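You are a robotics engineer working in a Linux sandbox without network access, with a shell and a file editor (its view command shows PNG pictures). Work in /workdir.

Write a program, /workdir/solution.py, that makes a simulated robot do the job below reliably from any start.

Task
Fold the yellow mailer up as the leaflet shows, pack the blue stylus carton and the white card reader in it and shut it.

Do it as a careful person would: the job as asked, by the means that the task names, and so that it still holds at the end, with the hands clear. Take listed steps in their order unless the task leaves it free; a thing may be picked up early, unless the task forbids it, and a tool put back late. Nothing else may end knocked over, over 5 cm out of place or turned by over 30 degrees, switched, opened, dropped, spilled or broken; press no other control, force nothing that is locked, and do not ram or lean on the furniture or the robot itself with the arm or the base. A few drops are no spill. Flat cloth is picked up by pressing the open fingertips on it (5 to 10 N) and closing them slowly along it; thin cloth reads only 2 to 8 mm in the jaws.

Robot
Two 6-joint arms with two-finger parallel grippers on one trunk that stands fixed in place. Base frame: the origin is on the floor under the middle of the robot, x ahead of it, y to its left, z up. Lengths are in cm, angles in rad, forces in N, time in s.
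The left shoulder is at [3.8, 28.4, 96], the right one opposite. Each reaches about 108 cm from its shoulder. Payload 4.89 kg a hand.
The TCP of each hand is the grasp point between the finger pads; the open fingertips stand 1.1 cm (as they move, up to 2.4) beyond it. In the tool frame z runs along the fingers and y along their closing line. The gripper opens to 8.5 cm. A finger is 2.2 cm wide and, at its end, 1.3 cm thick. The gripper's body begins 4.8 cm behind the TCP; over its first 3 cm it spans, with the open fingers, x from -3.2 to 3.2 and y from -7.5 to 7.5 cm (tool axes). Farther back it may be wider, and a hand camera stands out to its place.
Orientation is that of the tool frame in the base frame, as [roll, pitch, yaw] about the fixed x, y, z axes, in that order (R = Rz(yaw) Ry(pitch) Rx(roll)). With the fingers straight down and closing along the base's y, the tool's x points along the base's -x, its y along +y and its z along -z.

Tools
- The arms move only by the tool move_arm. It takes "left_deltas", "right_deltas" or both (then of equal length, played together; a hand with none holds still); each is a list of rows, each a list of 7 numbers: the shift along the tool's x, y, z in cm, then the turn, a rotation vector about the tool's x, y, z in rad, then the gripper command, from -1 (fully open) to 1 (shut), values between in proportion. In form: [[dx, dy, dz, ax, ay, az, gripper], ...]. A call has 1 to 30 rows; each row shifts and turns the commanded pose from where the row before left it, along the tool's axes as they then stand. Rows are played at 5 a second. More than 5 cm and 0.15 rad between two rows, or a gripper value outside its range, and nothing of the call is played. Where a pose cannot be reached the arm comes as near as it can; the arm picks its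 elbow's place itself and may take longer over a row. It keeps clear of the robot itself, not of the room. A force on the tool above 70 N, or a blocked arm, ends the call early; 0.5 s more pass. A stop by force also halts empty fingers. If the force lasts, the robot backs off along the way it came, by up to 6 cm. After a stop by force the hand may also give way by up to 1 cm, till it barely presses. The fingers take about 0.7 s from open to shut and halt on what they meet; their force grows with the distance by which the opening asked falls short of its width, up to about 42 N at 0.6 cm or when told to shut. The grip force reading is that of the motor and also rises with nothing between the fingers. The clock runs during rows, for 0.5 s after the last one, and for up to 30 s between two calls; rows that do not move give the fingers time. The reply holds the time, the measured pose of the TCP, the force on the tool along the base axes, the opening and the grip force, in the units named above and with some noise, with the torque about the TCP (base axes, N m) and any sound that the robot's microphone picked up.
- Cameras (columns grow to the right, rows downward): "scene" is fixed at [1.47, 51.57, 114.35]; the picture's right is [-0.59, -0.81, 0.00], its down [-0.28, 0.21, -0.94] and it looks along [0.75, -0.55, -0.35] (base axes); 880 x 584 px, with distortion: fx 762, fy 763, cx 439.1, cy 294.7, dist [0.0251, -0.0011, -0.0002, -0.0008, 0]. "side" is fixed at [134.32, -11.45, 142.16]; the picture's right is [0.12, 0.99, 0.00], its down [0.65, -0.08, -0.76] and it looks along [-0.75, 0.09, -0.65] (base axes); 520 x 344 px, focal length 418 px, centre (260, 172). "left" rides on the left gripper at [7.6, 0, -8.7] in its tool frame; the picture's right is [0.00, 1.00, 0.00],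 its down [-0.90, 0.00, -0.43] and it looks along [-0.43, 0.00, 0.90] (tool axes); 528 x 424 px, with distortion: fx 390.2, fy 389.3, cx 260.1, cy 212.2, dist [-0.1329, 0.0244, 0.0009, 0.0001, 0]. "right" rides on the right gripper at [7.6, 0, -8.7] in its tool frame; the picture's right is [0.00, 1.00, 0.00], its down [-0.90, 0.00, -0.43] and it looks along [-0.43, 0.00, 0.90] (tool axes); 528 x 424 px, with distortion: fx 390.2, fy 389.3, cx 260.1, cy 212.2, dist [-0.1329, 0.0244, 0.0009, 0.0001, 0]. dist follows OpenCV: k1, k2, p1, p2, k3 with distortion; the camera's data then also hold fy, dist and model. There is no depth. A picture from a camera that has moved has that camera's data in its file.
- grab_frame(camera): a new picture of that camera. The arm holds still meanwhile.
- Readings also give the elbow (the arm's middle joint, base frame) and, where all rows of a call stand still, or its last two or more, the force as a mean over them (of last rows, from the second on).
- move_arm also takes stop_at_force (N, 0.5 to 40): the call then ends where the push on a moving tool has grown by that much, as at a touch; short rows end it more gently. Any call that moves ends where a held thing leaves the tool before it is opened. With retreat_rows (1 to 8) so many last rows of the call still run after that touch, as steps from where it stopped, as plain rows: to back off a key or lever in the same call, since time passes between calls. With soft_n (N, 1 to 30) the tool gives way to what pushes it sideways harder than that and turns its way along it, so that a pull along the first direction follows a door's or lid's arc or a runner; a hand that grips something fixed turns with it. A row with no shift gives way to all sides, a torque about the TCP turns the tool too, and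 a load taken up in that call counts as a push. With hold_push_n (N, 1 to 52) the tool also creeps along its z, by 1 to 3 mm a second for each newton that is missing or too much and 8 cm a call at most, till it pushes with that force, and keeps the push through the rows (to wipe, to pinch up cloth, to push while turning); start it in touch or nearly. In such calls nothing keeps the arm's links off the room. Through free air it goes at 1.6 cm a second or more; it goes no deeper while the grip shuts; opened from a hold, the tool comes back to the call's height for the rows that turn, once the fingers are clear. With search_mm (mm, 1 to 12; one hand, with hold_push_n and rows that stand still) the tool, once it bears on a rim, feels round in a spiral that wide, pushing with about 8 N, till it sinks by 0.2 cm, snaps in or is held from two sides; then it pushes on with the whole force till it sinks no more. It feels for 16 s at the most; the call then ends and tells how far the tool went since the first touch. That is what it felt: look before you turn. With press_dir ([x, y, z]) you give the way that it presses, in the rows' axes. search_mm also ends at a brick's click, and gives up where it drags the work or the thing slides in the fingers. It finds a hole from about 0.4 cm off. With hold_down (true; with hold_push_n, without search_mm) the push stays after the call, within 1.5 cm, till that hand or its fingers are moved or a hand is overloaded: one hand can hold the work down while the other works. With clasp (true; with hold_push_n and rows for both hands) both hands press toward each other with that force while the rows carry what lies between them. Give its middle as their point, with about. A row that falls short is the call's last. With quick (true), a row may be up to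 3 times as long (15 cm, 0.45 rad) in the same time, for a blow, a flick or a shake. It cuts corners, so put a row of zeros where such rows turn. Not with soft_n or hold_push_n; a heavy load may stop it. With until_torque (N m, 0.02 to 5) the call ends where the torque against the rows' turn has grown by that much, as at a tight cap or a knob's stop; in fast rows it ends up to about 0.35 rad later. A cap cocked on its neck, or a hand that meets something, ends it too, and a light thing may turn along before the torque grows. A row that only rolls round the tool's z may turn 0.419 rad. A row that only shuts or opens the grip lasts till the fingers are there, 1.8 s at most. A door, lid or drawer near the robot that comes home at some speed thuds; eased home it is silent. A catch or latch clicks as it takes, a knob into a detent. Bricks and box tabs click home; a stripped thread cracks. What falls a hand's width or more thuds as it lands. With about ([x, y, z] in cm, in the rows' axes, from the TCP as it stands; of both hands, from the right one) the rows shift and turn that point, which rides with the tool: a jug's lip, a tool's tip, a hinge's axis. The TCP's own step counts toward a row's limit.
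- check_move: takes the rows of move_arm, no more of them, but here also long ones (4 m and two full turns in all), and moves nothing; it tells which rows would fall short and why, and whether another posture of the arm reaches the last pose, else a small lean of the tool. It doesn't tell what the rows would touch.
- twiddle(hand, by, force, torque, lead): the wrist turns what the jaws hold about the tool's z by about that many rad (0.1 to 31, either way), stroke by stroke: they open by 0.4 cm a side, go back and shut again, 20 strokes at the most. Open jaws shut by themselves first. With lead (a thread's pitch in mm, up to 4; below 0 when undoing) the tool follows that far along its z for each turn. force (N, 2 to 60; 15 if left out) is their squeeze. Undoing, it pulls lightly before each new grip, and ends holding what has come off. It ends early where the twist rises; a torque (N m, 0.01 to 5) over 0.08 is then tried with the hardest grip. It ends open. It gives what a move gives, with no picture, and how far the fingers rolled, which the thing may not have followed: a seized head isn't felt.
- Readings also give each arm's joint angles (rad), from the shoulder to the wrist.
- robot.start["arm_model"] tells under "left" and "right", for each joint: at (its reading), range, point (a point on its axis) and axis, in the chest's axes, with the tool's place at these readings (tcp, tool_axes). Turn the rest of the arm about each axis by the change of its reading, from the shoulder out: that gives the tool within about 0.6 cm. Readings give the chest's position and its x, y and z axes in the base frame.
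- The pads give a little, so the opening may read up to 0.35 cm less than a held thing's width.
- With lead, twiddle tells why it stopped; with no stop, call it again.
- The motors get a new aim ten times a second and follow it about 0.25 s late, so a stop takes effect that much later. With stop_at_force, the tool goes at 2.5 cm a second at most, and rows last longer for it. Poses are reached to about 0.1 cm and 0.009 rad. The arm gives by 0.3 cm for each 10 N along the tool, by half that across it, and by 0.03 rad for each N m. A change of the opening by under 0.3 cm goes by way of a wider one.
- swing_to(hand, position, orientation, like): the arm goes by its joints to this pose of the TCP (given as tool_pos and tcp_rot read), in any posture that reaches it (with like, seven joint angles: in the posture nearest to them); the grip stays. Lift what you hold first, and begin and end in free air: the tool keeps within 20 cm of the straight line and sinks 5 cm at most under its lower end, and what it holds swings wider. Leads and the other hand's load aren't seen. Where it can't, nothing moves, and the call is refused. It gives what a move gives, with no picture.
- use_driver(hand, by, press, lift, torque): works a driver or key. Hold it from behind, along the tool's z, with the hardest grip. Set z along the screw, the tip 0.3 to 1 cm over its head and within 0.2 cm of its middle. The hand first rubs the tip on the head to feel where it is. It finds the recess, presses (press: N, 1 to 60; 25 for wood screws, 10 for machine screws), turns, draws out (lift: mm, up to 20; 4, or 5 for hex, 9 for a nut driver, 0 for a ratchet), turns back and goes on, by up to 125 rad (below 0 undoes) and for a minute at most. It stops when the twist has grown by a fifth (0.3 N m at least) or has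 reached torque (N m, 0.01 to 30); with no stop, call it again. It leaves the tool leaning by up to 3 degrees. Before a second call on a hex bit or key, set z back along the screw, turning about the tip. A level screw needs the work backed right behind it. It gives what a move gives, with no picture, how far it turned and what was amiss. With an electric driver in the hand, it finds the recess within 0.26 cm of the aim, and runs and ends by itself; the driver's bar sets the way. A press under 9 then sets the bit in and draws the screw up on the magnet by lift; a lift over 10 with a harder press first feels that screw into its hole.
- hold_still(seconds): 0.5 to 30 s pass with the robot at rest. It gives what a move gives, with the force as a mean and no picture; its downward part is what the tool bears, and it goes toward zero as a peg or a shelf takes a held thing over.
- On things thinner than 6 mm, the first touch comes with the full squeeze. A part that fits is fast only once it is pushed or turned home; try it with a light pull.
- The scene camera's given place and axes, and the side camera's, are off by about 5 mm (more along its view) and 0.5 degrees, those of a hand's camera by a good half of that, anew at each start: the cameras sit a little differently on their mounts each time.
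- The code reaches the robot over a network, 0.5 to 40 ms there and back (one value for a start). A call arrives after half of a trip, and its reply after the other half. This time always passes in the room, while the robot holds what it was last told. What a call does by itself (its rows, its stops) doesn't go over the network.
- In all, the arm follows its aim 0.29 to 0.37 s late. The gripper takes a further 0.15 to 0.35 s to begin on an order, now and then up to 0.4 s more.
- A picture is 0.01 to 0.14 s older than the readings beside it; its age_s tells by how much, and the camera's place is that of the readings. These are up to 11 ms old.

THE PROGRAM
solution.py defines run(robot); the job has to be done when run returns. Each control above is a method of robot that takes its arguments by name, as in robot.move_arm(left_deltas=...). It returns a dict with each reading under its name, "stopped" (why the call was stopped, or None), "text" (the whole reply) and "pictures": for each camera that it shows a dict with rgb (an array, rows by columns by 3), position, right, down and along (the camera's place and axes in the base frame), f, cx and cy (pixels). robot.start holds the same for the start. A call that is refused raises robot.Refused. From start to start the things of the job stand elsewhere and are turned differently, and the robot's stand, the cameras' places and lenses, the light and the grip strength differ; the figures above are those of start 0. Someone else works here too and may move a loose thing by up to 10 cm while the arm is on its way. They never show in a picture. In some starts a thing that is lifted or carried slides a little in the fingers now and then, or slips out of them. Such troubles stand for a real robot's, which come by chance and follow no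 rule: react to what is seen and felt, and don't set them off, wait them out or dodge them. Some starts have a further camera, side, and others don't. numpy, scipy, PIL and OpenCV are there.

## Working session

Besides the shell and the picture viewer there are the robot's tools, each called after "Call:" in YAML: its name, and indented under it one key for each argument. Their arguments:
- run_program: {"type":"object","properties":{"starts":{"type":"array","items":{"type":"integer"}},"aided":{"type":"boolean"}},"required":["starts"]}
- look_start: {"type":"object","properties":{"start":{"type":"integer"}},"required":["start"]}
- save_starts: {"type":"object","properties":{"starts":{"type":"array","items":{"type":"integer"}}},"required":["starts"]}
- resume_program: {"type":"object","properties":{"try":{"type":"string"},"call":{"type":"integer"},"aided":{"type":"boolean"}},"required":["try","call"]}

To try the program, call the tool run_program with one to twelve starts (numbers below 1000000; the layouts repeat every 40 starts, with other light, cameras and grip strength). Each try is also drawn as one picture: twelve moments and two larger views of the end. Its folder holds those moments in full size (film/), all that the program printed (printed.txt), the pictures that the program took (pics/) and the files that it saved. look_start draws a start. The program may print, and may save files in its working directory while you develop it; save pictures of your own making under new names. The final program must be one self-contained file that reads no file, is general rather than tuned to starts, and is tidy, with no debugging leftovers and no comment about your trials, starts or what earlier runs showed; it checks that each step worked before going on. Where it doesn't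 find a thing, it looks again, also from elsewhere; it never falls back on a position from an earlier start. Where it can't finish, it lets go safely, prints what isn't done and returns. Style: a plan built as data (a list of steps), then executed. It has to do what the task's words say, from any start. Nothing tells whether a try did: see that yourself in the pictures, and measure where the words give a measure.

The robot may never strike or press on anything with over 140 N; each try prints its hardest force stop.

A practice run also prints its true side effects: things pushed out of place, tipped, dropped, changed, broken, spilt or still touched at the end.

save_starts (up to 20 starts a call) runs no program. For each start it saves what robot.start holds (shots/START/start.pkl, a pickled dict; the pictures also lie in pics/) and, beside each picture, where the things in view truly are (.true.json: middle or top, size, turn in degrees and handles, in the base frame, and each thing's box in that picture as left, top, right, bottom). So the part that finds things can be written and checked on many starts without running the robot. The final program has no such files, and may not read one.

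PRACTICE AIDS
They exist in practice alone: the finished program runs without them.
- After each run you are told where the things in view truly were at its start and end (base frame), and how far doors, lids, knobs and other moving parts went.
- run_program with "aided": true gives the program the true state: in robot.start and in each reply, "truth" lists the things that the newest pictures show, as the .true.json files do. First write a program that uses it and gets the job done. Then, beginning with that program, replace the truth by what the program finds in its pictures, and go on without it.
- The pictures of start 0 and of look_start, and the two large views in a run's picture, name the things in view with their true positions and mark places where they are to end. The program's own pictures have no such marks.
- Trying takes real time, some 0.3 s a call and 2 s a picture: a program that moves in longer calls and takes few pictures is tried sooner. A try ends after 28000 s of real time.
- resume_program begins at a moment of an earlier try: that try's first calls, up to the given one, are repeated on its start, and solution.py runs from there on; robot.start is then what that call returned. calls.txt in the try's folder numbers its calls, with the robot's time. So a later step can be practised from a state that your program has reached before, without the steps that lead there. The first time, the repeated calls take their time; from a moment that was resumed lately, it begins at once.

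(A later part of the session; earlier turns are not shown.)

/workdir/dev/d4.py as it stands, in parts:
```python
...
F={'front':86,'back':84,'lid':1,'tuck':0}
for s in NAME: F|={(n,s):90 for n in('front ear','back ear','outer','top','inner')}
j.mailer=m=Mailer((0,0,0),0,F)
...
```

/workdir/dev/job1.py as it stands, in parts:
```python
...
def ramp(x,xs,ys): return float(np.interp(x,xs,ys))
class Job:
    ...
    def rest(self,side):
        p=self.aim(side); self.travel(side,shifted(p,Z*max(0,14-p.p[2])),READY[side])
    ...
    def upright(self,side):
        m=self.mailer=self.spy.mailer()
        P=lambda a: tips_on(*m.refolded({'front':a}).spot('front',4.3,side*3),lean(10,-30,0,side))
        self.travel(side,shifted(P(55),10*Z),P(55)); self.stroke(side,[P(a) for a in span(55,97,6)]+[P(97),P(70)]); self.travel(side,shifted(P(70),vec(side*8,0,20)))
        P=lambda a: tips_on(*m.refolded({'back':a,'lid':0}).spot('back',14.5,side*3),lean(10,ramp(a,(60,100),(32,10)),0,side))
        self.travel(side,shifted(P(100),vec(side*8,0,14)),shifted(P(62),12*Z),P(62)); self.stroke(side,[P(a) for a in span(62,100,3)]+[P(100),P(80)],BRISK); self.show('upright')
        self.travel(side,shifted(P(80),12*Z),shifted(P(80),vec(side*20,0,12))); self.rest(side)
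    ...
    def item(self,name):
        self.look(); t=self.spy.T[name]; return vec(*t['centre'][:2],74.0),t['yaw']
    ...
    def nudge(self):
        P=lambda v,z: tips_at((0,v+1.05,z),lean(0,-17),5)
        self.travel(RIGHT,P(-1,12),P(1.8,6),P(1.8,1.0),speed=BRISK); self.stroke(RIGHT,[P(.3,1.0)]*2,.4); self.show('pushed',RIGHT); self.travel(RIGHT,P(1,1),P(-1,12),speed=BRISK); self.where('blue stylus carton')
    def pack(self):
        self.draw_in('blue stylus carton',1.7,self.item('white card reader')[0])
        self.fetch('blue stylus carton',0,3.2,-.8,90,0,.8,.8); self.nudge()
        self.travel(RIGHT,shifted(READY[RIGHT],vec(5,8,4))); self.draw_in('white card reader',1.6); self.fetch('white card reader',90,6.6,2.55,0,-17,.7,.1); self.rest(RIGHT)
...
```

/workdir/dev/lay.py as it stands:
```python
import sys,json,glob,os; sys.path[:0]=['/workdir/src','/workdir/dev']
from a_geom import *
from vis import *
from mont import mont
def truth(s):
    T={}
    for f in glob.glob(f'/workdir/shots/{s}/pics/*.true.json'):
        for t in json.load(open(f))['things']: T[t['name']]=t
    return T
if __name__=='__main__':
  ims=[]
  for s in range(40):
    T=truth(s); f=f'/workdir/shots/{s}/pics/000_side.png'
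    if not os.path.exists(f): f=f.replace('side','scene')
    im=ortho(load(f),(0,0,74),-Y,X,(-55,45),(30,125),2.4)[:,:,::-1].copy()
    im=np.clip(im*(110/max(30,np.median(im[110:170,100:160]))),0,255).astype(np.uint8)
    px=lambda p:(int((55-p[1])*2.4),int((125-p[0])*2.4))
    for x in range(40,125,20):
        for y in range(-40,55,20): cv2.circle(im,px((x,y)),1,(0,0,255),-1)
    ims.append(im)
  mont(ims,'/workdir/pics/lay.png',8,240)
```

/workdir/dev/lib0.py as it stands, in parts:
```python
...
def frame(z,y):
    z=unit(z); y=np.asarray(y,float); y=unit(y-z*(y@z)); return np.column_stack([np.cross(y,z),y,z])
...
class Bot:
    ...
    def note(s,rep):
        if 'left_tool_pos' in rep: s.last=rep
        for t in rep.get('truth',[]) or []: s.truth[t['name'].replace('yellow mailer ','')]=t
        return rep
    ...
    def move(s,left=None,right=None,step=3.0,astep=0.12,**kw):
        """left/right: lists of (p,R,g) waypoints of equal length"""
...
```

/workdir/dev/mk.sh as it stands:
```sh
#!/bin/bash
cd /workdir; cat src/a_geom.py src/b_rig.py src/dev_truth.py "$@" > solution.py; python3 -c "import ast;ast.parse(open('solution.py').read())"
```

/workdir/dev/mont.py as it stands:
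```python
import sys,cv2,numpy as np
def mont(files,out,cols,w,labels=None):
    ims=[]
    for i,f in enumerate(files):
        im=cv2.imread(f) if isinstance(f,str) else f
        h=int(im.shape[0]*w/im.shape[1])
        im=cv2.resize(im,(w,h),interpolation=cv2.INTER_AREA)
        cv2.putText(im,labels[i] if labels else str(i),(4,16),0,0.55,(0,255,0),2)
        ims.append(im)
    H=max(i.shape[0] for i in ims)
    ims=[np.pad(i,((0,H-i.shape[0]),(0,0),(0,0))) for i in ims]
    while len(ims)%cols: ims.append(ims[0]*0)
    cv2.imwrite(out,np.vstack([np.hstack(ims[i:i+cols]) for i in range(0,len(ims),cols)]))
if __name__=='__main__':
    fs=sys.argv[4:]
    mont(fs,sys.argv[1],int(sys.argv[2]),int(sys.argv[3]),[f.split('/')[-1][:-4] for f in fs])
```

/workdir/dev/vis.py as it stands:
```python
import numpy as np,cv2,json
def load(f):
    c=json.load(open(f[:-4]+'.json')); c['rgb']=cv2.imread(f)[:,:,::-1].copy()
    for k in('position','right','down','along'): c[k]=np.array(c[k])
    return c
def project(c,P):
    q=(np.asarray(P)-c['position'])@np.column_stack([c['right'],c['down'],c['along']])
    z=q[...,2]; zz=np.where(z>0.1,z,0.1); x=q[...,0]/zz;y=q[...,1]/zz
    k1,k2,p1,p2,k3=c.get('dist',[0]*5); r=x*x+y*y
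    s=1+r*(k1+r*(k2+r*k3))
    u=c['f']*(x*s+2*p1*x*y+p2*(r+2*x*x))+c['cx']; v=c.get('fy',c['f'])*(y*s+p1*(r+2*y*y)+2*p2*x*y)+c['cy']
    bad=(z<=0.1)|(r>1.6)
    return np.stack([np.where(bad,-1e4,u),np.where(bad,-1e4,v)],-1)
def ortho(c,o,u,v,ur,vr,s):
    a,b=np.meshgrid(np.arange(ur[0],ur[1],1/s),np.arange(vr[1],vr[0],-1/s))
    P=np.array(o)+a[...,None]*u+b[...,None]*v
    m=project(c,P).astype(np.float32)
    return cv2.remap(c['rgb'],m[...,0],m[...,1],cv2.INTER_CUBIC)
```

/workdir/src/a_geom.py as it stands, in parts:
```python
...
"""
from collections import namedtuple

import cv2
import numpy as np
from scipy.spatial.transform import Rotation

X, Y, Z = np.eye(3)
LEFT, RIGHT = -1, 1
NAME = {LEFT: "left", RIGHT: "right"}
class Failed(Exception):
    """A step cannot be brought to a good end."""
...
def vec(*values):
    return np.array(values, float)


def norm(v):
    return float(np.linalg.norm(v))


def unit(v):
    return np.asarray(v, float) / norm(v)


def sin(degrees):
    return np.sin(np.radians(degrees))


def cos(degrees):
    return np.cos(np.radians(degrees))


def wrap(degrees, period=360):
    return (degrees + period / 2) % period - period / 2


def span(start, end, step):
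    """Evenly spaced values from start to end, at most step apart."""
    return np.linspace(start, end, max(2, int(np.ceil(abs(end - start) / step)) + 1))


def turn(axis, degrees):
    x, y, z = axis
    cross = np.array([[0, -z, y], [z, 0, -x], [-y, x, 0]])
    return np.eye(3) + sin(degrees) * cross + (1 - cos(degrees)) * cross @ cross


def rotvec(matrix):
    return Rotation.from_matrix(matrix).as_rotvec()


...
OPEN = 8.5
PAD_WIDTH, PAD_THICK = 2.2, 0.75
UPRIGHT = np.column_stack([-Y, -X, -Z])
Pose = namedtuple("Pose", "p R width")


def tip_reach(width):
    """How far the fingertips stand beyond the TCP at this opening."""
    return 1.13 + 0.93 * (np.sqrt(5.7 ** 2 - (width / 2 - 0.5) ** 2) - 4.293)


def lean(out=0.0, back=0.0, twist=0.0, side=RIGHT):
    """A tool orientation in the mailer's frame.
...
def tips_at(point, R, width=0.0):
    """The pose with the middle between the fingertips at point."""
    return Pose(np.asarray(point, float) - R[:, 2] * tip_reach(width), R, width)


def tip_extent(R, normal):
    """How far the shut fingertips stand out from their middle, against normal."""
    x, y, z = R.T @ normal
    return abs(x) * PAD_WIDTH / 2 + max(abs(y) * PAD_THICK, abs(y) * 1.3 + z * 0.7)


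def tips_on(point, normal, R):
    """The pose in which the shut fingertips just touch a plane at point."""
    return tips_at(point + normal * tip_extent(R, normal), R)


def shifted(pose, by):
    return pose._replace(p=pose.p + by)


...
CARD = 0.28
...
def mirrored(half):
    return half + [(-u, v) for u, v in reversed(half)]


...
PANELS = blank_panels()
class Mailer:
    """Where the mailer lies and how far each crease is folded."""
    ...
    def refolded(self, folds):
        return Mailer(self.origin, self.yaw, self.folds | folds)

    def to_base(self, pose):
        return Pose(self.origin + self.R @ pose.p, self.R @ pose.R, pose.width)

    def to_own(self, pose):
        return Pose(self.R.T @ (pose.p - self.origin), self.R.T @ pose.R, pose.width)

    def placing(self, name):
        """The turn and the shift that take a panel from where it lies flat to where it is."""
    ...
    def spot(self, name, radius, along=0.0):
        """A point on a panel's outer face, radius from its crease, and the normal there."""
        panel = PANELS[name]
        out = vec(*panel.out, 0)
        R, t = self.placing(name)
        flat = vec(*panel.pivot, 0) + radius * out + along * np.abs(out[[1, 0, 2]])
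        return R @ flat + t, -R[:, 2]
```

```bash
cd /workdir && cat runs/*/printed.txt | grep '   !' | sed 's/^ *! [0-9]* //' | sed 's/[-0-9.]\+/N/g' | sort | uniq -c | sort -rn | head -20; grep -h "left the tool" runs/*/printed.txt | head -5; for r in 013 021 023 027 028 031 034; do echo == $r; grep -v '   !' runs/${r}_start5/printed.txt | cut -c1-150 | grep -v '^#[0-9]*   ' | tail -22; done | head -150
```

```text
     19 left hand out of reach, approached as far as the arm can: row N (row N: the arm would meet the other arm; short by N cm and N rad)
     12 right hand out of reach, approached as far as the arm can: row N (row N: the arm would meet the other arm; short by N cm and N rad)
     10 stopped in row N (right hand): the held thing left the tool; the commanded pose is now the measured one
      8 right hand out of reach, approached as far as the arm can: row N (row N: joint N at its end (N is at the shoulder); short by N cm and N rad)
      4 stopped in row N (left hand): the held thing left the tool; the commanded pose is now the measured one
      3 stopped in row N (left hand): the force on the tool passed its limit at N N (the readings are from after the stop); the commanded pose is now the measured one
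      3 heard: click
      2 stopped in row N (right hand): the force on the tool passed its limit at N N (the readings are from after the stop); the commanded pose is now the measured one
      2 right hand out of reach, approached as far as the arm can: row N (row N: the arm is stretched; short by N cm and N rad)
      2 left hand out of reach, approached as far as the arm can: row N (row N: the arm would meet the robot's body; short by N cm and N rad)
      1 the left wrist leant on something, up to N N
      1 stops so far: N, the hardest at N N
      1 left hand out of reach, approached as far as the arm can: row N (row N: joint N at its end (N is at the shoulder); short by N cm and N rad)
      1 heard: thud
   ! 47 stopped in row 4 (right hand): the held thing left the tool; the commanded pose is now the measured one
   ! 7 stopped in row 3 (right hand): the held thing left the tool; the commanded pose is now the measured one
   ! 60 stopped in row 4 (right hand): the held thing left the tool; the commanded pose is now the measured one
   ! 46 stopped in row 4 (right hand): the held thing left the tool; the commanded pose is now the measured one
   ! 54 stopped in row 5 (left hand): the held thing left the tool; the commanded pose is now the measured one
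== 013
#4 sl Fl=[-4. -3. 14.] Fr=[ 5. -1.  9.]  @ 61.9 10.1 74.2 -72.0 0
#7 slid   @ 61.9 10.1 74.2 -72.0 0
#9 sl Fl=[ 0. -5. 10.] Fr=[ 4.  5. 13.]  @ 60.9 11.3 74.1 -83.0 0
#12 slid   @ 60.8 11.4 74.2 -83.0 0
#14 sl Fl=[ 6. -3. 18.] Fr=[3. 3. 9.]  @ 60.4 11.7 74.1 -85.0 0
#17 slid   @ 60.3 11.7 74.2 -85.0 0
#19 sl Fl=[ 3. -2.  7.] Fr=[ 1.  6. 13.]  @ 60.2 11.8 74.1 -87.0 0
#22 slid   @ 60.1 11.8 74.2 -87.0 0
#28 hold Fl=[ 1. -7. 30.]  @ 60.1 11.8 74.1 -87.0 0
#31 press Fr=[  3. -14.   3.]  @ 60.5 11.9 74.1 -86.0 0
#38 free  front=72 @ 60.8 11.9 74.1 -86.0 0
#41 front  front=72 @ 60.7 11.9 74.2 -86.0 0
#44 hold Fr=[-0. -3. 34.] front=72 @ 60.7 11.9 74.2 -86.0 0
#47 press Fl=[-2. 11.  0.] front=72 topR=2 @ 60.6 11.9 74.2 -85.0 0
#57 free  front=72 lid=2 topR=2 @ 60.7 11.9 74.2 -86.0 0
#62 back  front=72 lid=2? @ 60.7 11.9 74.2 -86.0 0
== 021
#72 held Fr=[-0. -0.  1.] back=74 beR=150
#74 back  beR=79
#82 hold Fr=[ 5. -7. 34.] 
#85 held Fl=[0. 0. 1.] feL=161
#87 front  front=75 feL=87
#90 held Fl=[ 0. -1. -1.] back=70 beL=155
#92 back  beL=81
#95 ears  
#100 upright  front=87 back=86
#104 up  
#107 press Fl=[-20.  -2.   2.] 
#108 top Fl=[-3. -3. 17.] innerL=83
#109 pried  innerL=40
#113  r0 Fl=[-0. -0.  0.] 
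#114  r6 Fl=[-0.  0.  0.] 
#115  r12 Fl=[ 0. -1. -0.] beL=86
#116  r18 Fl=[-0. -0.  0.] 
#117  r24 Fl=[-1. -0.  1.] 
#118  r30 Fl=[-1.  0.  0.] 
#119 pinched 0.31 Fl=[-1.  1.  0.] feL=91 beL=91
#120 down 0.31 Fl=[-1. -6. 18.] 
#121 open Fl=[1. 0. 1.] feL=87 beL=81
== 023
#5 press Fl=[-20.  -1.   2.] 
#6 top Fl=[-10.  -5.  18.] innerL=62
#7 pried  innerL=29
#9 under Fl=[-3. -1.  0.] topL=6 innerL=48
#14  r0 Fl=[-0. -1.  1.] feL=90 beL=90 outerL=90
#15  r6 Fl=[ 0. -1.  2.] topL=12 innerL=71
#16  r12 Fl=[-0. -1.  1.] innerL=93
#17  r18 Fl=[-1. -1.  2.] outerL=85 topL=8 innerL=119
#18  r24 Fl=[ 1. -0. -0.] outerL=90 topL=20 innerL=131
#19  r30 Fl=[3. 0. 3.] topL=53 innerL=123
#20 pinched 0.92 Fl=[0. 2. 2.] topL=58
#21 down 0.92 Fl=[-2. -5. 20.] innerL=121
#22 open Fl=[0. 0. 0.] outerL=86 topL=40 innerL=100
== 027
#5 pressed 1.31 Fl=[ 1. -2. 28.] 
#6 seated Fl=[ 1. -1. 11.] topL=78 innerL=101
#7 pressed 1.15 Fl=[ 1. -1. 33.] topL=87 innerL=94
#8 open Fl=[-0. -1.  0.] 
#13 wall held 0.97 Fl=[-1. -3. 19.] tuck=16
#18 press Fr=[16. -1.  1.]  @ 60.6 12.4 74.1 -87.0 0
#19 top Fr=[ 6. -1. 10.] topR=4 innerR=62
#20 pried  topR=0 innerR=27
#22 under Fr=[ 2. -0.  1.] outerR=2 topR=6 innerR=45
#27  r0 Fr=[-0.  1.  2.] feR=90 beR=90 outerR=90 topR=12 innerR=67
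#28  r12 Fr=[ 3. -0. -0.] outerR=88 topR=9 innerR=119 @ 60.7 12.1 74.1 -87.0 0
#29  r24 Fr=[-1.  1.  3.] outerR=90 topR=49 innerR=125
#30 rolled 1.07 Fr=[-2.  1.  1.] topR=54 innerR=122
#31 leaned Fr=[-3. -1.  0.] topR=50 innerR=124
#32 seated Fr=[-0. -1.  8.] topR=60 innerR=116
#33 pressed 1.37 Fr=[-0. -4. 19.] topR=70 innerR=106
#34 seated Fr=[ 0. -0.  4.] topR=67 innerR=109
#35 pressed 1.33 Fr=[ 3. -3. 27.] topR=70 innerR=106
#36 seated Fr=[0. 1. 6.] 
#37 pressed 1.29 Fr=[ 3. -3. 31.] 
#38 open Fr=[0. 0. 1.] outerR=89 topR=54
#46 end  topL=85 feR=83 beR=81 outerR=52 topR=40 innerR=72
== 028
#3 leaned 0.95 Fr=[ 0. -2.  1.] topR=58 innerR=121
#4 pressed 0.85 20 2.25 1.55 Fr=[ 1. -2.  2.] topR=61 innerR=111
#5 pressed 0.85 30 0.93 1.17 Fr=[ 1. -4. 30.] topR=91 innerR=89
#6 open Fr=[ 0. -0.  1.] 
#14 end  back=84 tuck=16
== 031
#67 tuck  tuck=66
#69 wing pushed Fl=[-2. -0. -0.] wingL=134
#70 back off Fl=[ 0.  0. -0.] wingL=67 @ 60.9 12.2 74.2 -89.0 0
#71 in Fl=[-1. -0. -0.] wingL=140
#72 flat 0.75 Fl=[ 1. -4.  0.] wingL=172
#73 opened Fl=[ 0. -0. -0.] wingL=102
#77 left lid  
#80 steady Fl=[-0. -5. 15.] 
#81 opened Fr=[ 0. -1. -0.] wingR=104
#85 left lid  
#87  c0 Fr=[-0.  1.  0.] back=86 lid=5
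#88  c5 Fr=[0. 2. 2.] back=91 lid=19
#89  c10 Fr=[-1. 10. 12.] lid=23 tuck=78
#90  c15 Fr=[ 1.  6. 13.] lid=31 tuck=91
#91  c20 Fr=[ 1.  6. 12.] lid=39 tuck=104
#92  c25 Fr=[ 1.  8. 11.] lid=58 tuck=75
#93  c30 Fr=[ 3. -5. 19.] lid=70 tuck=59
#94 pressed Fr=[ 4. -4. 16.] lid=75 tuck=54
#95 pressed Fr=[ 3. -3. 16.] lid=80 tuck=49
#96 lifted Fr=[ 1.  7. 13.] lid=65 tuck=65
#97 lifted Fr=[-1. -0.  0.] lid=41 @ 59.5 11.9 74.1 -95.0 0
#102 end  lid=34 tuck=51 @ 61.1 9.0 74.1 -94.0 0
== 034
#17 opened Fl=[0. 1. 1.] wingL=87
#21 left lid  
#24 steady Fl=[-0. -4. 29.] 
#28 freed  
#30 wing pushed Fr=[ 4. -1. -0.] tuck=77 feL=91 wingR=138 @ 60.8 12.1 74.7 -86.0 3
#31 back off Fr=[ 1. -0. -1.] back=91 feL=90 wingR=69 @ 60.8 12.1 74.2 -86.0 0
#32 in Fr=[ 2. -1. -0.] lid=-2 tuck=70 wingR=147
#33 flat 1.36 Fr=[-1. -1. -0.] back=85 wingR=160
#34 opened Fr=[-0.  0. -0.] wingR=86
#38 left lid  
#41  c0 Fr=[ 0.  2. -0.] back=88 lid=5
#43  c5 Fr=[1. 3. 1.] back=91 lid=24 topR=88 innerR=91
#45  c10 Fr=[0. 1. 4.] lid=42 wingR=88
#47  c15 Fr=[-0. -1.  3.] lid=50 tuck=93
#49  c20 Fr=[ 0. -2.  4.] lid=57 tuck=108
#51  c25 Fr=[1. 3. 2.] front=84 lid=71 tuck=99
#53  c30 Fr=[-0.  1.  2.] lid=88 tuck=91 wingL=89
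#54 pressed Fr=[1. 0. 2.] lid=90
#55 pressed Fr=[0. 0. 6.] lid=91 tuck=88
#56 lifted Fr=[-1.  0.  1.] 
#57 lifted Fr=[0. 0. 0.] 
#64 end  
```

```bash
cd /workdir && python3 - <<'E'
s=open('src/a_geom.py').read()
s=s.replace('''from collections import namedtuple

import cv2
import numpy as np
from scipy.spatial.transform import Rotation
''','''import re
from collections import namedtuple

import cv2
import numpy as np
from scipy.spatial import cKDTree
from scipy.spatial.transform import Rotation
''')
s=s.replace('''def turn(axis, degrees):''','''def ramp(x, xs, ys):
    return float(np.interp(x, xs, ys))


def turn(axis, degrees):''')
s=s.replace('''Pose = namedtuple("Pose", "p R width")
''','''CAMERA_PLACE, CAMERA_AXIS = vec(7.6, 0, -8.7), vec(-0.43, 0, 0.90)
Pose = namedtuple("Pose", "p R width")
''')
s=s.replace('''def shifted(pose, by):
    return pose._replace(p=pose.p + by)
''','''def viewing(point, R, distance):
    """The pose in which the hand's camera looks at point, with the fingers out of its way."""
    return Pose(point - R @ (distance * CAMERA_AXIS + CAMERA_PLACE), R, OPEN)


def shifted(pose, by):
    return pose._replace(p=pose.p + by)


def opened(pose, width):
    return pose._replace(width=width)


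def drawn_back(pose, by):
    return shifted(pose, -by * pose.R[:, 2])
''')
s+='''
    def edge(self, name, along):
        """A point of a panel's free edge and the way out along the panel."""
        point = self.spot(name, PANELS[name].length, along)[0]
        return point, unit(point - self.spot(name, 0, along)[0])

    def footprint(self):
        """Points all over the ground that the flat blank covers, in the base frame."""
        points = np.vstack([filled(panel.outline) for panel in PANELS.values()])
        return self.origin[:2] + points @ self.R[:2, :2].T


def filled(outline):
    """Points about a centimetre apart all over a polygon."""
    outline = np.array(outline, np.float32)
    (left, low), (right, high) = outline.min(axis=0), outline.max(axis=0)
    return np.array([(u, v) for u in span(left, right, 1) for v in span(low, high, 1)
                     if cv2.pointPolygonTest(outline, (float(u), float(v)), True) > -0.3])


# ---------------------------------------------------------------- the things to pack

Item = namedtuple("Item", "name size")
Place = namedtuple("Place", "middle yaw")
CARTON = Item("stylus carton", (13.0, 3.2, 1.7))
READER = Item("card reader", (6.6, 4.2, 1.6))
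ITEMS = (CARTON, READER)


def footprint(item, place):
    length, width, _ = item.size
    points = filled(mirrored([(length / 2, -width / 2), (length / 2, width / 2)]))
    return place.middle[:2] + points @ turn(Z, place.yaw)[:2, :2].T
'''
open('src/a_geom.py','w').write(s)
E
cat > src/b_rig.py <<'E'


# ---------------------------------------------------------------- moving the arms

FAST, BRISK, SLOW, CREEP = 4.5, 1.5, 0.7, 0.2  # cm a row
ROWS_A_CALL = 30


def between(a, b, share):
    """The pose part of the way from a to b, with the fingertips on a straight line."""
    R = a.R @ Rotation.from_rotvec(share * rotvec(a.R.T @ b.R)).as_matrix()
    tip = (1 - share) * (a.p + 2 * a.R[:, 2]) + share * (b.p + 2 * b.R[:, 2])
    return Pose(tip - 2 * R[:, 2], R, (1 - share) * a.width + share * b.width)


class Rig:
    """Both arms, driven by poses in the base frame."""

    def __init__(self, robot):
        self.robot = robot
        self.reading = robot.start
        self.aim = {side: self.pose(side) for side in NAME}

    def pose(self, side):
        name = NAME[side]
        R = Rotation.from_euler("xyz", self.reading[name + "_tcp_rot"]).as_matrix()
        return Pose(vec(*self.reading[name + "_tool_pos"]), R, self.reading[name + "_width"])

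    def force(self, side):
        return vec(*self.reading[NAME[side] + "_ft_force"])

    def heard(self, sound):
        return re.search(f"heard.*{sound}", self.reading["text"]) is not None

    def adopt(self, side):
        """Takes the measured pose of a hand that nothing loads as its commanded pose."""
        self.aim[side] = opened(self.pose(side), self.aim[side].width)

    def row_to(self, side, pose):
        aim = self.aim[side]
        self.aim[side] = pose
        grip = float(np.clip(1 - 2 * pose.width / OPEN, -1, 1))
        return [*(aim.R.T @ (pose.p - aim.p)).tolist(), *rotvec(aim.R.T @ pose.R).tolist(), grip]

    def subdivide(self, paths, speed):
        """Cuts the hands' paths into steps that are short enough for a row."""
        swing = min(0.14, 0.04 + 0.05 * speed)
        at, steps = dict(self.aim), []
        for goals in zip(*paths.values()):
            goals = dict(zip(paths, goals))
            rows = max(max(norm(goal.p - at[side].p) / speed,
                           norm(rotvec(at[side].R.T @ goal.R)) / swing)
                       for side, goal in goals.items())
            count = max(1, int(np.ceil(rows)))
            steps += [{side: between(at[side], goals[side], (i + 1) / count) for side in paths}
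                      for i in range(count)]
            at |= goals
        return steps

    def play(self, paths, speed, **options):
        """Moves along lists of poses, one for each hand; gives why it stopped, or None.

        A stop only because card or a thing has left the fingers does not end the move.
        """
        steps = self.subdivide(paths, speed)
        while steps:
            now, steps = steps[:ROWS_A_CALL], steps[ROWS_A_CALL:]
            rows = {NAME[side] + "_deltas": [self.row_to(side, step[side]) for step in now]
                    for side in paths}
            self.reading = self.robot.move_arm(**rows, **options)
            stopped = self.reading["stopped"]
            if not stopped:
                continue
            row = re.search(r"stopped in row (\d+)", self.reading["text"])
            done = max(1, int(row[1])) if row else len(now)
            for side in paths:
                self.aim[side] = opened(self.pose(side), now[min(done, len(now)) - 1][side].width)
            if "left the tool" not in stopped:
                return stopped
            steps = now[done:] + steps
            steps = self.subdivide({side: [step[side] for step in steps] for side in paths}, speed)
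        return None

    def travel(self, paths, speed=FAST):
        """Moves through free air and comes to rest."""
        stopped = self.play({side: path + path[-1:] * 2 for side, path in paths.items()}, speed)
        missed = max(norm(self.pose(side).p - path[-1].p) for side, path in paths.items())
        for side in paths:
            self.adopt(side)
        if stopped or missed > 1.5:
            raise Failed(stopped or f"a hand fell {missed:.0f} cm short of its goal")

    def feel(self, paths, force, speed=SLOW):
        """Moves until a hand meets this force; tells whether one did."""
        return self.play(paths, speed, stop_at_force=force) is not None

    def push_down(self, side, force, width=None, rows=4, **options):
        """Builds up a downward push where the hand stands."""
        aim = self.aim[side] if width is None else opened(self.aim[side], width)
        self.play({side: [aim] * rows}, CREEP, hold_push_n=force,
                  press_dir=(aim.R.T @ -Z).tolist(), **options)

    def picture(self, side):
        return self.robot.grab_frame(camera=NAME[side])["pictures"][NAME[side]]
E
grep -n "stopped in row" -r runs/*/printed.txt | grep -v "left the tool" | head -3
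```

```text
runs/004_start17/printed.txt:8:  stopped: stopped in row 9 (left hand): the force on the tool changed by as much as was asked; the commanded pose now lies on the row's line, as far along as the tool got
runs/004_start17/printed.txt:19:  stopped: stopped in row 14 (left hand): the force on the tool changed by as much as was asked; the commanded pose now lies on the row's line, as far along as the tool got
runs/016_start5/printed.txt:22:   ! 45 stopped in row 4 (left hand): the force on the tool passed its limit at 70 N (the readings are from after the stop); the commanded pose is now the measured one
```

```bash
cd /workdir && python3 - <<'E'
s=open('src/b_rig.py').read()
s=s.replace('''            done = max(1, int(row[1])) if row else len(now)
            for side in paths:
                self.aim[side] = opened(self.pose(side), now[min(done, len(now)) - 1][side].width)
            if "left the tool" not in stopped:
                return stopped
            steps = now[done:] + steps
            steps = self.subdivide({side: [step[side] for step in steps] for side in paths}, speed)
''','''            steps = now[int(np.clip(int(row[1]) if row else 1, 1, len(now))) - 1:] + steps
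            for side in paths:
                self.aim[side] = opened(self.pose(side), steps[0][side].width)
            slips += 1
            if "left the tool" not in stopped or slips > 4:
                return stopped
            steps = self.subdivide({side: [step[side] for step in steps] for side in paths}, speed)
''').replace("steps = self.subdivide(paths, speed)\n","steps, slips = self.subdivide(paths, speed), 0\n")
open('src/b_rig.py','w').write(s)
E
cat > src/d_job.py <<'E'


# ---------------------------------------------------------------- working at the mailer

REST = {side: viewing(vec(0, 2, 2), lean(10, -8, 55, side), 46.5) for side in NAME}
RIGHT_ARM_BASE = vec(6, -42)
EASY_REACH = 89
LIFTED = 20  # a flap folded this far has room for a finger under it


class Station:
    """The robot at the table: what it knows of the mailer, and moves in the mailer's frame."""

    def __init__(self, robot):
        self.rig = Rig(robot)
        self.eyes = Eyes(self.rig)
        self.corner = None  # the table's corner nearest to the robot
        self.bench = None  # the blank as it should lie for the work
        self.mailer = None
        self.places = {}
        self.working = ()  # the creases that the present step bends

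    def fold(self, name):
        return self.mailer.folds[name]

    def aim(self, side):
        return self.mailer.to_own(self.rig.aim[side])

    def in_base(self, side, path):
        return {side: [self.mailer.to_base(pose) for pose in path]}

    def travel(self, side, *path, speed=FAST):
        self.rig.travel(self.in_base(side, path), speed)

    def stroke(self, side, path, speed=SLOW):
        stopped = self.rig.play(self.in_base(side, path), speed)
        if stopped:
            raise Failed(stopped)

    def ease(self, side, *path):
        """Moves where nothing should be, ready to stop at a touch."""
        if self.rig.feel(self.in_base(side, path), 10):
            raise Failed("something is in the way")

    def rest(self, *sides):
        paths = {}
        for side in sides:
            aim, goal = self.rig.aim[side], self.bench.to_base(REST[side])
            if norm(aim.p - goal.p) > 0.5:
                paths[side] = [shifted(aim, Z * max(0, self.bench.origin[2] + 14 - aim.p[2])), goal]
        if paths:
            self.rig.travel(paths)

    def look(self, *sides):
        self.rest(*sides)
        self.mailer = self.eyes.refit([self.eyes.view(side) for side in sides], self.mailer,
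                                      self.working)

    def land(self, side, pose, force):
        """Sets a hand down from just above pose and lets it go on pressing."""
        self.ease(side, shifted(pose, 0.8 * Z))
        self.stroke(side, [shifted(pose, -0.25 * Z)], 2 * CREEP)
        self.keep_down(side, force)

    def keep_down(self, side, force):
        self.rig.push_down(side, force, hold_down=True)
        self.rig.adopt(side)

    def confirm_hold(self, side):
        """Looks with the free hand whether the mailer still lay where the other one took it."""
        before = self.mailer
        self.look(-side)
        if norm(self.mailer.origin - before.origin) > 1 or abs(self.mailer.yaw - before.yaw) > 5:
            raise Failed("the mailer has moved")

    def hold(self, side, point, R, width=OPEN):
        """Holds the blank down with both fingertips of a hand."""
        pose = holding(point, R, width)
        self.travel(side, shifted(pose, 14 * Z), shifted(pose, (5 if self.fold("front") > 9 else 2) * Z))
        self.land(side, pose, 35)
        self.confirm_hold(side)

    def let_go(self, side):
        self.rig.adopt(side)
        self.travel(side, shifted(self.aim(side), 4 * Z), speed=BRISK)


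def holding(point, R, width):
    """The pose with the lower fingertip corner on the flat card."""
    rise = abs(R[2, 0]) * PAD_WIDTH / 2 + abs(R[2, 1]) * (width / 2 + PAD_THICK)
    return tips_at(vec(*point, CARD + rise), R, width)


def above_table(pose):
    lowest = (pose.p + pose.R[:, 2] * tip_reach(0))[2] - tip_extent(pose.R, Z)
    return shifted(pose, pose.R[:, 2] * max(0, 0.15 - lowest) / pose.R[2, 2])


class Job(Station):
    """The steps of the job. Each starts from what was last seen, so that it can be repeated."""

    # ------------------------------------------------------------ laying out

    def survey(self):
        """Looks over the table from high up for its corner, the blank and the things."""
        for shift in (0, 10, -6):
            self.rig.travel({side: [shifted(self.rig.aim[side], 5 * Z),
                                    viewing(vec(62 + shift, 4 - 19 * side, 74),
                                            turn(Z, -90) @ lean(0, 14), 56)] for side in NAME})
            seen = self.eyes.survey([self.eyes.view(side) for side in NAME])
            if seen:
                self.corner, self.mailer, self.places = seen
                self.bench = Mailer((*(self.corner + (18.5, 0)), self.mailer.origin[2]), -90)
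                return
        raise Failed("the blank is not to be seen")

    def lies_square(self):
        return (norm(self.mailer.origin - self.bench.origin) < 1.5
                and abs(wrap(self.mailer.yaw - self.bench.yaw)) < 4)

    def next_slide(self, mailer):
        """The blank's poses on the next leg to the bench: first across, then turning."""
        middle = vec(0, 6, 0)
        start, end = (m.origin + m.R @ middle for m in (mailer, self.bench))
        swing = np.clip(wrap(self.bench.yaw - mailer.yaw), -65, 65) * (norm(end - start) < 5)
        return [Mailer(start + share * (end - start) - turn(Z, mailer.yaw + share * swing) @ middle,
                       mailer.yaw + share * swing) for share in np.linspace(0, 1.2, 13)]

    def slide(self, poses):
        """Slides the blank along these poses under one fingertip of each hand."""
        halfway = poses[len(poses) // 2].R
        pairs = [((11.5, 0), (-11.5, 0)), ((11, 8), (-11, -2)), ((6.5, 14), (-7, -7)),
                 ((0, 16), (0, -7.5)), ((-6.5, 14), (7, -7)), ((-11, 8), (11, -2))]
        pair = max(pairs + [pair[::-1] for pair in pairs],
                   key=lambda pair: halfway[1, :2] @ unit(np.subtract(*pair)))
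        tips = {side: tips_at(vec(*point, CARD), halfway.T @ turn(Z, -90) @ UPRIGHT)
                for side, point in zip((LEFT, RIGHT), pair)}

        def paths(*stages):
            return {side: [mailer.to_base(shifted(tips[side], height * Z)) for mailer, height in stages]
                    for side in NAME}

        self.rig.travel(paths((poses[0], 12), (poses[0], 2.5)))
        if not self.rig.feel(paths((poses[0], -1.5)), 5):
            raise Failed("the table is not where it was seen")
        level = np.mean([poses[0].to_own(self.rig.pose(side)).p[2] - tips[side].p[2] for side in NAME])
        self.rig.play(paths(*((mailer, level - 0.5) for mailer in poses[:1] + poses + poses[-1:])), 1.2)
        self.rig.travel(paths((poses[-1], 3)), BRISK)

    def lay_square(self):
        for _ in range(8):
            if self.lies_square():
                return
            self.make_room(np.vstack([m.footprint() for m in self.next_slide(self.mailer)[::2]]), 1.5)
            self.slide(self.next_slide(self.mailer))
            self.look(LEFT, RIGHT)

    def clear_bench(self):
        self.make_room(self.mailer.footprint(), 6)

    def calibrate(self):
        """Feels the table's height and learns from the flat blank how the cameras sit."""
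        views, levels = [], []
        self.rest(LEFT, RIGHT)
        for side in NAME:
            views.append(self.eyes.view(side))
            for twist, distance in ((100, 32), (10, 25), (-80, 32)):
                self.travel(side, viewing(vec(8 * side, 6, 0), lean(0, 5, twist, side), distance))
                views.append(self.eyes.view(side))
            tips = tips_at((2 * side, 2, 0), UPRIGHT)
            self.travel(side, shifted(tips, 10 * Z), shifted(tips, 2.5 * Z))
            if not self.rig.feel(self.in_base(side, [shifted(tips, -1.5 * Z)]), 4, 0.3):
                raise Failed("the table is not where it was seen")
            levels.append(self.rig.pose(side).p[2] - tip_reach(0) - CARD)
            self.rest(side)
        self.bench.origin[2] = self.mailer.origin[2] = np.mean(levels)
        self.mailer = self.eyes.calibrate(views, self.mailer)

    # ------------------------------------------------------------ front and back wall

    def at_edge(self, name, angle, along, R, press, depth=0.0):
        """The pose with the side of the fingertips against a flap's free edge."""
        edge, out = self.mailer.refolded({name: angle}).edge(name, along)
        outward = R[:, 0] * np.sign(R[:, 0] @ vec(*PANELS[name].out, 0))
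        return tips_at(edge - press * out + depth * R[:, 2] + outward * PAD_WIDTH / 2, R)

    def on_face(self, folds, name, radius, along, R):
        return tips_on(*self.mailer.refolded(folds).spot(name, radius, along), R)

    def pry(self, side, name, along, R, top):
        """Lifts a flat flap by the friction of a fingertip that presses against its edge."""
        if self.fold(name) >= LIFTED:
            return
        start = 0 if self.fold(name) < 9 else self.fold(name) - 5

        def at(angle, press):
            return self.at_edge(name, angle, along, R, press)

        self.travel(side, shifted(at(start, -1), 12 * Z), shifted(at(start, -1), 2.5 * Z))
        self.travel(side, at(start, -1), speed=SLOW)
        self.stroke(side, [at(start, 0.7)] * 3, 0.3)
        arc = [*(start + vec(1.5, 3, 5, 7.5)), *span(start + 10, top, 4), top]
        self.stroke(side, [at(a, 0.7) for a in arc] + [at(top, -0.8), at(top, -3)])
        self.look(side)
        if self.fold(name) < LIFTED:
            raise Failed("the flap did not come up")

    def overfold(self, side, at, start, times):
        """Bends a wall far past upright, so that it springs back to about upright."""
        for _ in range(times):
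            self.stroke(side, [at(a) for a in span(start, 130, 6)], 1.2)
            self.stroke(side, [at(a) for a in (*span(130, 162, 5), 162, 162)])
            self.stroke(side, [at(a) for a in span(162, 76, 8)], BRISK)
            start = 76

    def raise_front(self):
        def hooking(angle):
            return above_table(self.at_edge("front", angle, 3.2, lean(0, -30),
                                            ramp(angle, (45, 60), (0.25, 0)), 1.4))

        def pushing(angle):
            R = lean(ramp(angle, (90, 150), (0, 8)), ramp(angle, (140, 170), (-30, -18)))
            return self.on_face({"front": angle}, "front", 4.3, 3.2, R)

        self.hold(LEFT, (-1, 2.8), lean(0, 25))
        self.pry(RIGHT, "front", 3.2, lean(), 75)
        start = min(self.fold("front"), 55)
        before = shifted(hooking(start), -1.8 * Y)
        self.travel(RIGHT, shifted(before, 8 * Z), shifted(before, 4 * Z))
        self.travel(RIGHT, before, speed=BRISK)
        self.stroke(RIGHT, [hooking(a) for a in span(start, 58, 4)])
        self.overfold(RIGHT, pushing, 62, 2)
        self.rest(RIGHT)
        self.let_go(LEFT)

    def swing_back_up(self, back_hold):
        """Takes the tuck flap between the fingers and swings lid and back wall up by it."""
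        R, gap, depth = lean(0, 0, 90, LEFT), 5.5, 2.3

        def hooking(angle):
            edge, out = self.mailer.refolded({"tuck": angle}).edge("tuck", 2)
            return tips_at(edge - out * ramp(angle, (60, 85), (0.25, 0)) - depth * Z - Y * gap / 2, R, gap)

        def pinching(angle):
            mailer = self.mailer.refolded({"back": angle, "lid": 0, "tuck": max(0, 86 - angle)})
            point, normal = mailer.spot("tuck", PANELS["tuck"].length - depth + 0.2, 2)
            return tips_at(point - normal * CARD / 2, mailer.placing("tuck")[0] @ turn(X, -90) @ R)

        self.hold(RIGHT, (4, 0.5), lean(30, 0, 90), 4)
        self.pry(LEFT, "tuck", 3.5, lean(), 75)
        start = self.fold("tuck")
        before = shifted(hooking(start), 1.1 * Y)
        self.travel(LEFT, shifted(before, 12 * Z), shifted(before, 5 * Z))
        self.travel(LEFT, before, speed=BRISK)
        self.stroke(LEFT, [hooking(a) for a in span(start, 86, 4)])
        self.stroke(LEFT, [between(hooking(86), pinching(0), min(1, s)) for s in span(0.3, 1.7, 0.25)])
        self.travel(RIGHT, shifted(self.aim(RIGHT), 3 * Z), shifted(back_hold, 3 * Z), shifted(back_hold, Z))
        self.land(RIGHT, back_hold, 35)
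        self.stroke(LEFT, [pinching(a) for a in (*span(0, 130, 4), 130, *span(130, 72, 6))], 1.7)
        self.stroke(LEFT, [opened(pinching(72), 5)] * 5)
        self.travel(LEFT, shifted(self.aim(LEFT), 6 * Z), shifted(self.aim(LEFT), vec(-18, -6, 8)))
        self.look(LEFT)
        if self.fold("back") < 45:
            raise Failed("the back wall did not come up")

    def raise_back(self):
        def pushing(angle):
            R = lean(ramp(angle, (70, 110), (22, 10)),
                     ramp(angle, (55, 90, 110, 140, 165), (28, 20, 15, 0, -5)), 0, LEFT)
            return self.on_face({"back": angle}, "back", ramp(angle, (70, 110, 130), (15, 7, 4.5)), 0, R)

        def route(angle):
            return [shifted(pushing(angle), vec(-22, 0, 12)), shifted(pushing(angle), vec(-3, 3, 11))]

        back_hold = (14.2, 0), lean(40, 0, 90), 7
        if self.fold("back") < 45:
            self.swing_back_up(holding(*back_hold))
        else:
            self.hold(RIGHT, *back_hold)
        start = min(self.fold("back"), 80) - 10
        self.travel(LEFT, *route(start), pushing(start))
        self.overfold(LEFT, pushing, start, 3)
        self.travel(LEFT, *route(76)[::-1])
        self.rest(LEFT)
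        self.let_go(RIGHT)

    # ------------------------------------------------------------ ears and side walls

    def straddle(self, side):
        self.hold(side, (10.5 * side, -0.8), lean(0, -10))

    def turn_ear(self, name):
        end, side = name

        def pushing(angle):
            if end == "back ear":
                R = lean(ramp(angle, (50, 110), (45, 25)), ramp(angle, (-50, 0, 30, 70), (20, 8, -5, -22)),
                         ramp(angle, (10, 90), (80, 0)), side)
            else:
                R = lean(ramp(angle, (60, 140), (20, 0)),
                         ramp(angle, (-50, 0, 60, 140), (-15, -20, -15, -8)), 0, side)
            height = ramp(angle, (20, 85), (1.9, 2.8))
            return self.on_face({name: angle}, name, 3.4, height if end == "back ear" else -height, R)

        start = self.fold(name) - 20
        self.travel(side, drawn_back(pushing(start), 9), pushing(start))
        self.rig.feel(self.in_base(side, [pushing(a) for a in (*span(start, 160, 7), 160)]), 12, 1.0)
        self.stroke(side, [pushing(a) for a in span(160, 70, 10)], BRISK)
        self.travel(side, shifted(drawn_back(pushing(70), 9), side * X))

    def turn_ears(self, side):
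        self.straddle(-side)
        for name in (("front ear", side), ("back ear", side)):
            if self.fold(name) < 72:
                self.turn_ear(name)
        self.rest(side)
        self.let_go(-side)

    def set_upright(self, side):
        """Pushes front and back wall back to upright; turning the ears makes them sag."""
        def front(angle):
            return self.on_face({"front": angle}, "front", 4.3, 3 * side, lean(10, -30, 0, side))

        def back(angle):
            R = lean(10, ramp(angle, (60, 100), (32, 10)), 0, side)
            return self.on_face({"back": angle}, "back", 14.5, 3 * side, R)

        self.travel(side, shifted(front(55), 10 * Z), front(55))
        self.stroke(side, [front(a) for a in (*span(55, 97, 6), 97, 70)])
        self.travel(side, shifted(front(70), vec(8 * side, 0, 20)), shifted(back(100), vec(8 * side, 0, 14)),
                    shifted(back(60), 12 * Z), back(60))
        self.stroke(side, [back(a) for a in (*span(60, 100, 3), 100, 80)], BRISK)
        self.travel(side, shifted(back(80), 12 * Z), shifted(back(80), vec(20 * side, 0, 12)))

    def roll(self, side):
        """Raises a side wall over the ears and bends its inner half down into the tray."""
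        outer, top, inner = side_wall(side)

        def folds(rise, curl):
            first = ramp(curl, (30, 130, 180), (0, 20, 90))
            return {outer: rise, top: first, inner: curl - first}

        def curl_at(rise):
            return ramp(rise, (50, 88), (58, 70))

        def lifting(rise):
            R = lean(ramp(rise, (0, 30), (35, 28)), 0, ramp(rise, (30, 68), (90, 0)), side)
            return above_table(self.on_face(folds(rise, curl_at(rise)), inner, ramp(rise, (25, 72), (1.7, 3.3)),
                                            ramp(rise, (30, 70), (-2.4, 0)), R))

        def bending(rise, curl, spare):
            point = self.mailer.refolded(folds(rise, curl)).spot(inner, 3.6)[0]
            R = lean(min(28, 0.6 * (180 - curl)), 0, 0, side)
            across = unit(side * X - R[:, 2] * (R[:, 2] @ (side * X)))
            width = (8.97 + spare - side * point[0]) / abs(across[0]) * ramp(rise, (72, 80), (0, 1))
            return tips_at(point + across * width / 2, R, width)

        self.pry(side, inner, -2.4, lean(0, 0, 90, side), 66)
        before = shifted(lifting(0), 5 * side * X)
        self.travel(side, shifted(before, 10 * Z), shifted(before, 4 * Z))
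        self.travel(side, before, speed=BRISK)
        self.stroke(side, [lifting(a) for a in span(0, 72, 4)], 0.8)
        path = [bending(a, curl_at(a), ramp(a, (80, 88), (2, 0.8))) for a in span(74, 88, 2)]
        path += [bending(ramp(c, (70, 100), (88, 90)), c, ramp(c, (85, 105), (0.8, 0)))
                 for c in (*span(74, 180, 4), 180, 180)]
        self.stroke(side, path, 0.5)

    def lock(self, side):
        """With the fingers astride the rolled wall, presses its tab home with the palm."""
        def astride(height, width):
            return opened(tips_at((8.5 * side, 2.6, height), lean(0, -40, 0, side), 1.0), width)

        self.stroke(side, [opened(self.aim(side), 1.25)] * 2 + [astride(2.6, 1.25), astride(1.9, 1.25)]
                    + [astride(1.9, 0.85)] * 4, 1.0)
        for width, force in ((0.85, 20), (0.85, 30), (0.85, 42), (0, 30), (1.4, 40), (0.85, 42)):
            self.rig.push_down(side, force, width, rows=8)
            if self.rig.heard("click"):
                break
        self.rig.adopt(side)
        self.stroke(side, [opened(shifted(self.aim(side), height * Z), width) for height, width
                           in ((0.5, 1.5), (1.5, 1.5), (2, 1.5), (2, 3), (2, 3))])
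        self.travel(side, shifted(self.aim(side), vec(0, -3, 6)), speed=BRISK)

    def roll_first_side(self, side):
        self.straddle(-side)
        self.set_upright(side)
        self.look(side)
        self.roll(side)
        self.lock(side)
        self.rest(side)
        self.let_go(-side)

    def roll_second_side(self, side):
        grip = tips_at((-8.5 * side, -2, 3), lean(0, -10, 0, -side))
        self.travel(-side, opened(drawn_back(grip, 11), 3), opened(drawn_back(grip, 4.5), 3))
        self.ease(-side, opened(grip, 3))
        self.stroke(-side, [grip] * 5)
        self.keep_down(-side, 20)
        self.confirm_hold(-side)
        self.roll(side)
        self.lock(side)
        self.rest(side)
        self.stroke(-side, [opened(self.aim(-side), 3)] * 4)
        self.travel(-side, drawn_back(self.aim(-side), 7), speed=BRISK)

    # ------------------------------------------------------------ the things

    def reaching(self, point, lean_from):
        """An orientation for the right hand at point, leaning out as far as the reach needs."""
        out = point[:2] - RIGHT_ARM_BASE
        heading = np.degrees(np.arctan2(out[1], out[0]))
        return turn(Z, heading - 90) @ lean(0, -ramp(norm(out), (lean_from, 106), (0, 2.2 * (106 - lean_from))))

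    def find(self, item):
        """Looks at a thing from close by; where it is not, looks over the table for it."""
        for _ in range(3):
            middle = self.places[item].middle
            view = viewing(middle, self.reaching(middle, 94), 34)
            self.rig.travel({RIGHT: [view]})
            place = self.eyes.find(item, [self.eyes.view(RIGHT)], self.mailer, self.places[item])
            if place:
                self.places[item] = place
                if norm(place.middle - middle) < 4:
                    return place
        raise Failed(f"the {item.name} is not to be seen")

    def handy(self, middle, spare=0.0):
        """Whether the right hand can take a thing from here, clear of the upright lid."""
        wing = self.mailer.origin + self.mailer.R @ vec(12.5, 6, 0)
        return (norm(middle[:2] - RIGHT_ARM_BASE) < EASY_REACH - spare
                and norm(middle[:2] - wing[:2]) > 21 + spare)

    def free_spot(self, item, keep_off, room):
        """The nearest place on the table, with room around it, to which a thing can be drawn."""
        place = self.places[item]
        shape = footprint(item, place)
        others = [footprint(other, self.places[other]) for other in ITEMS if other != item]
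        flat = self.fold("front") < LIFTED
        in_way = cKDTree(np.vstack(others + [self.mailer.footprint()] * flat))
        around = cKDTree(np.vstack(others + [keep_off]))
        tight = min(1.5, in_way.query(shape)[0].min() - 0.4)

        def cost(way):
            goal = place.middle + way
            if ((shape + way[:2] - self.corner) @ unit(vec(1, 1))).min() < 3:
                return np.inf
            if norm(goal[:2] - RIGHT_ARM_BASE) > 103 or goal[1] > self.corner[1] - 8:
                return np.inf
            if min(in_way.query(shape + share * way[:2])[0].min() for share in span(0, 1, 0.1)) < tight:
                return np.inf
            lack = max(0, max(room, 3) + 1.5 - around.query(shape + way[:2])[0].min())
            return norm(way) + 15 * lack + 25 * (not self.handy(goal, 2))

        ways = [vec(x, y, 0) for x in range(-26, 21, 2) for y in range(-30, 15, 2)]
        return place.middle + min(ways, key=lambda way: (cost(way), norm(way)))

    def draw_aside(self, item, keep_off, room):
        """Draws a thing over the table under a fingertip."""
        top = self.find(item).middle
        goal = self.free_spot(item, keep_off, room)
        R = self.reaching(max(top, goal, key=lambda point: norm(point[:2] - RIGHT_ARM_BASE)), 88)
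        touch = tips_on(top, Z, R)
        self.rig.travel({RIGHT: [drawn_back(touch, 10), shifted(touch, 2.5 * Z)]})
        if not self.rig.feel({RIGHT: [shifted(touch, -1.0 * Z)]}, 3):
            raise Failed(f"the {item.name} has moved")
        pressed = touch._replace(p=vec(*touch.p[:2], self.rig.pose(RIGHT).p[2] - 0.2))
        self.rig.play({RIGHT: [pressed] * 2 + [shifted(pressed, goal - top)] * 2}, 1.0)
        self.rig.travel({RIGHT: [drawn_back(shifted(touch, goal - top + 2 * Z), d) for d in (0, 12)]})
        self.places[item] = self.places[item]._replace(middle=goal)
        self.find(item)

    def crowding(self, keep_off, room):
        tree = cKDTree(keep_off)
        return [item for item in ITEMS if tree.query(footprint(item, self.places[item]))[0].min() < room]

    def make_room(self, keep_off, room):
        for item in self.crowding(keep_off, room):
            self.rest(LEFT)
            self.draw_aside(item, np.vstack([keep_off, self.bench.footprint()]), max(room, 5))
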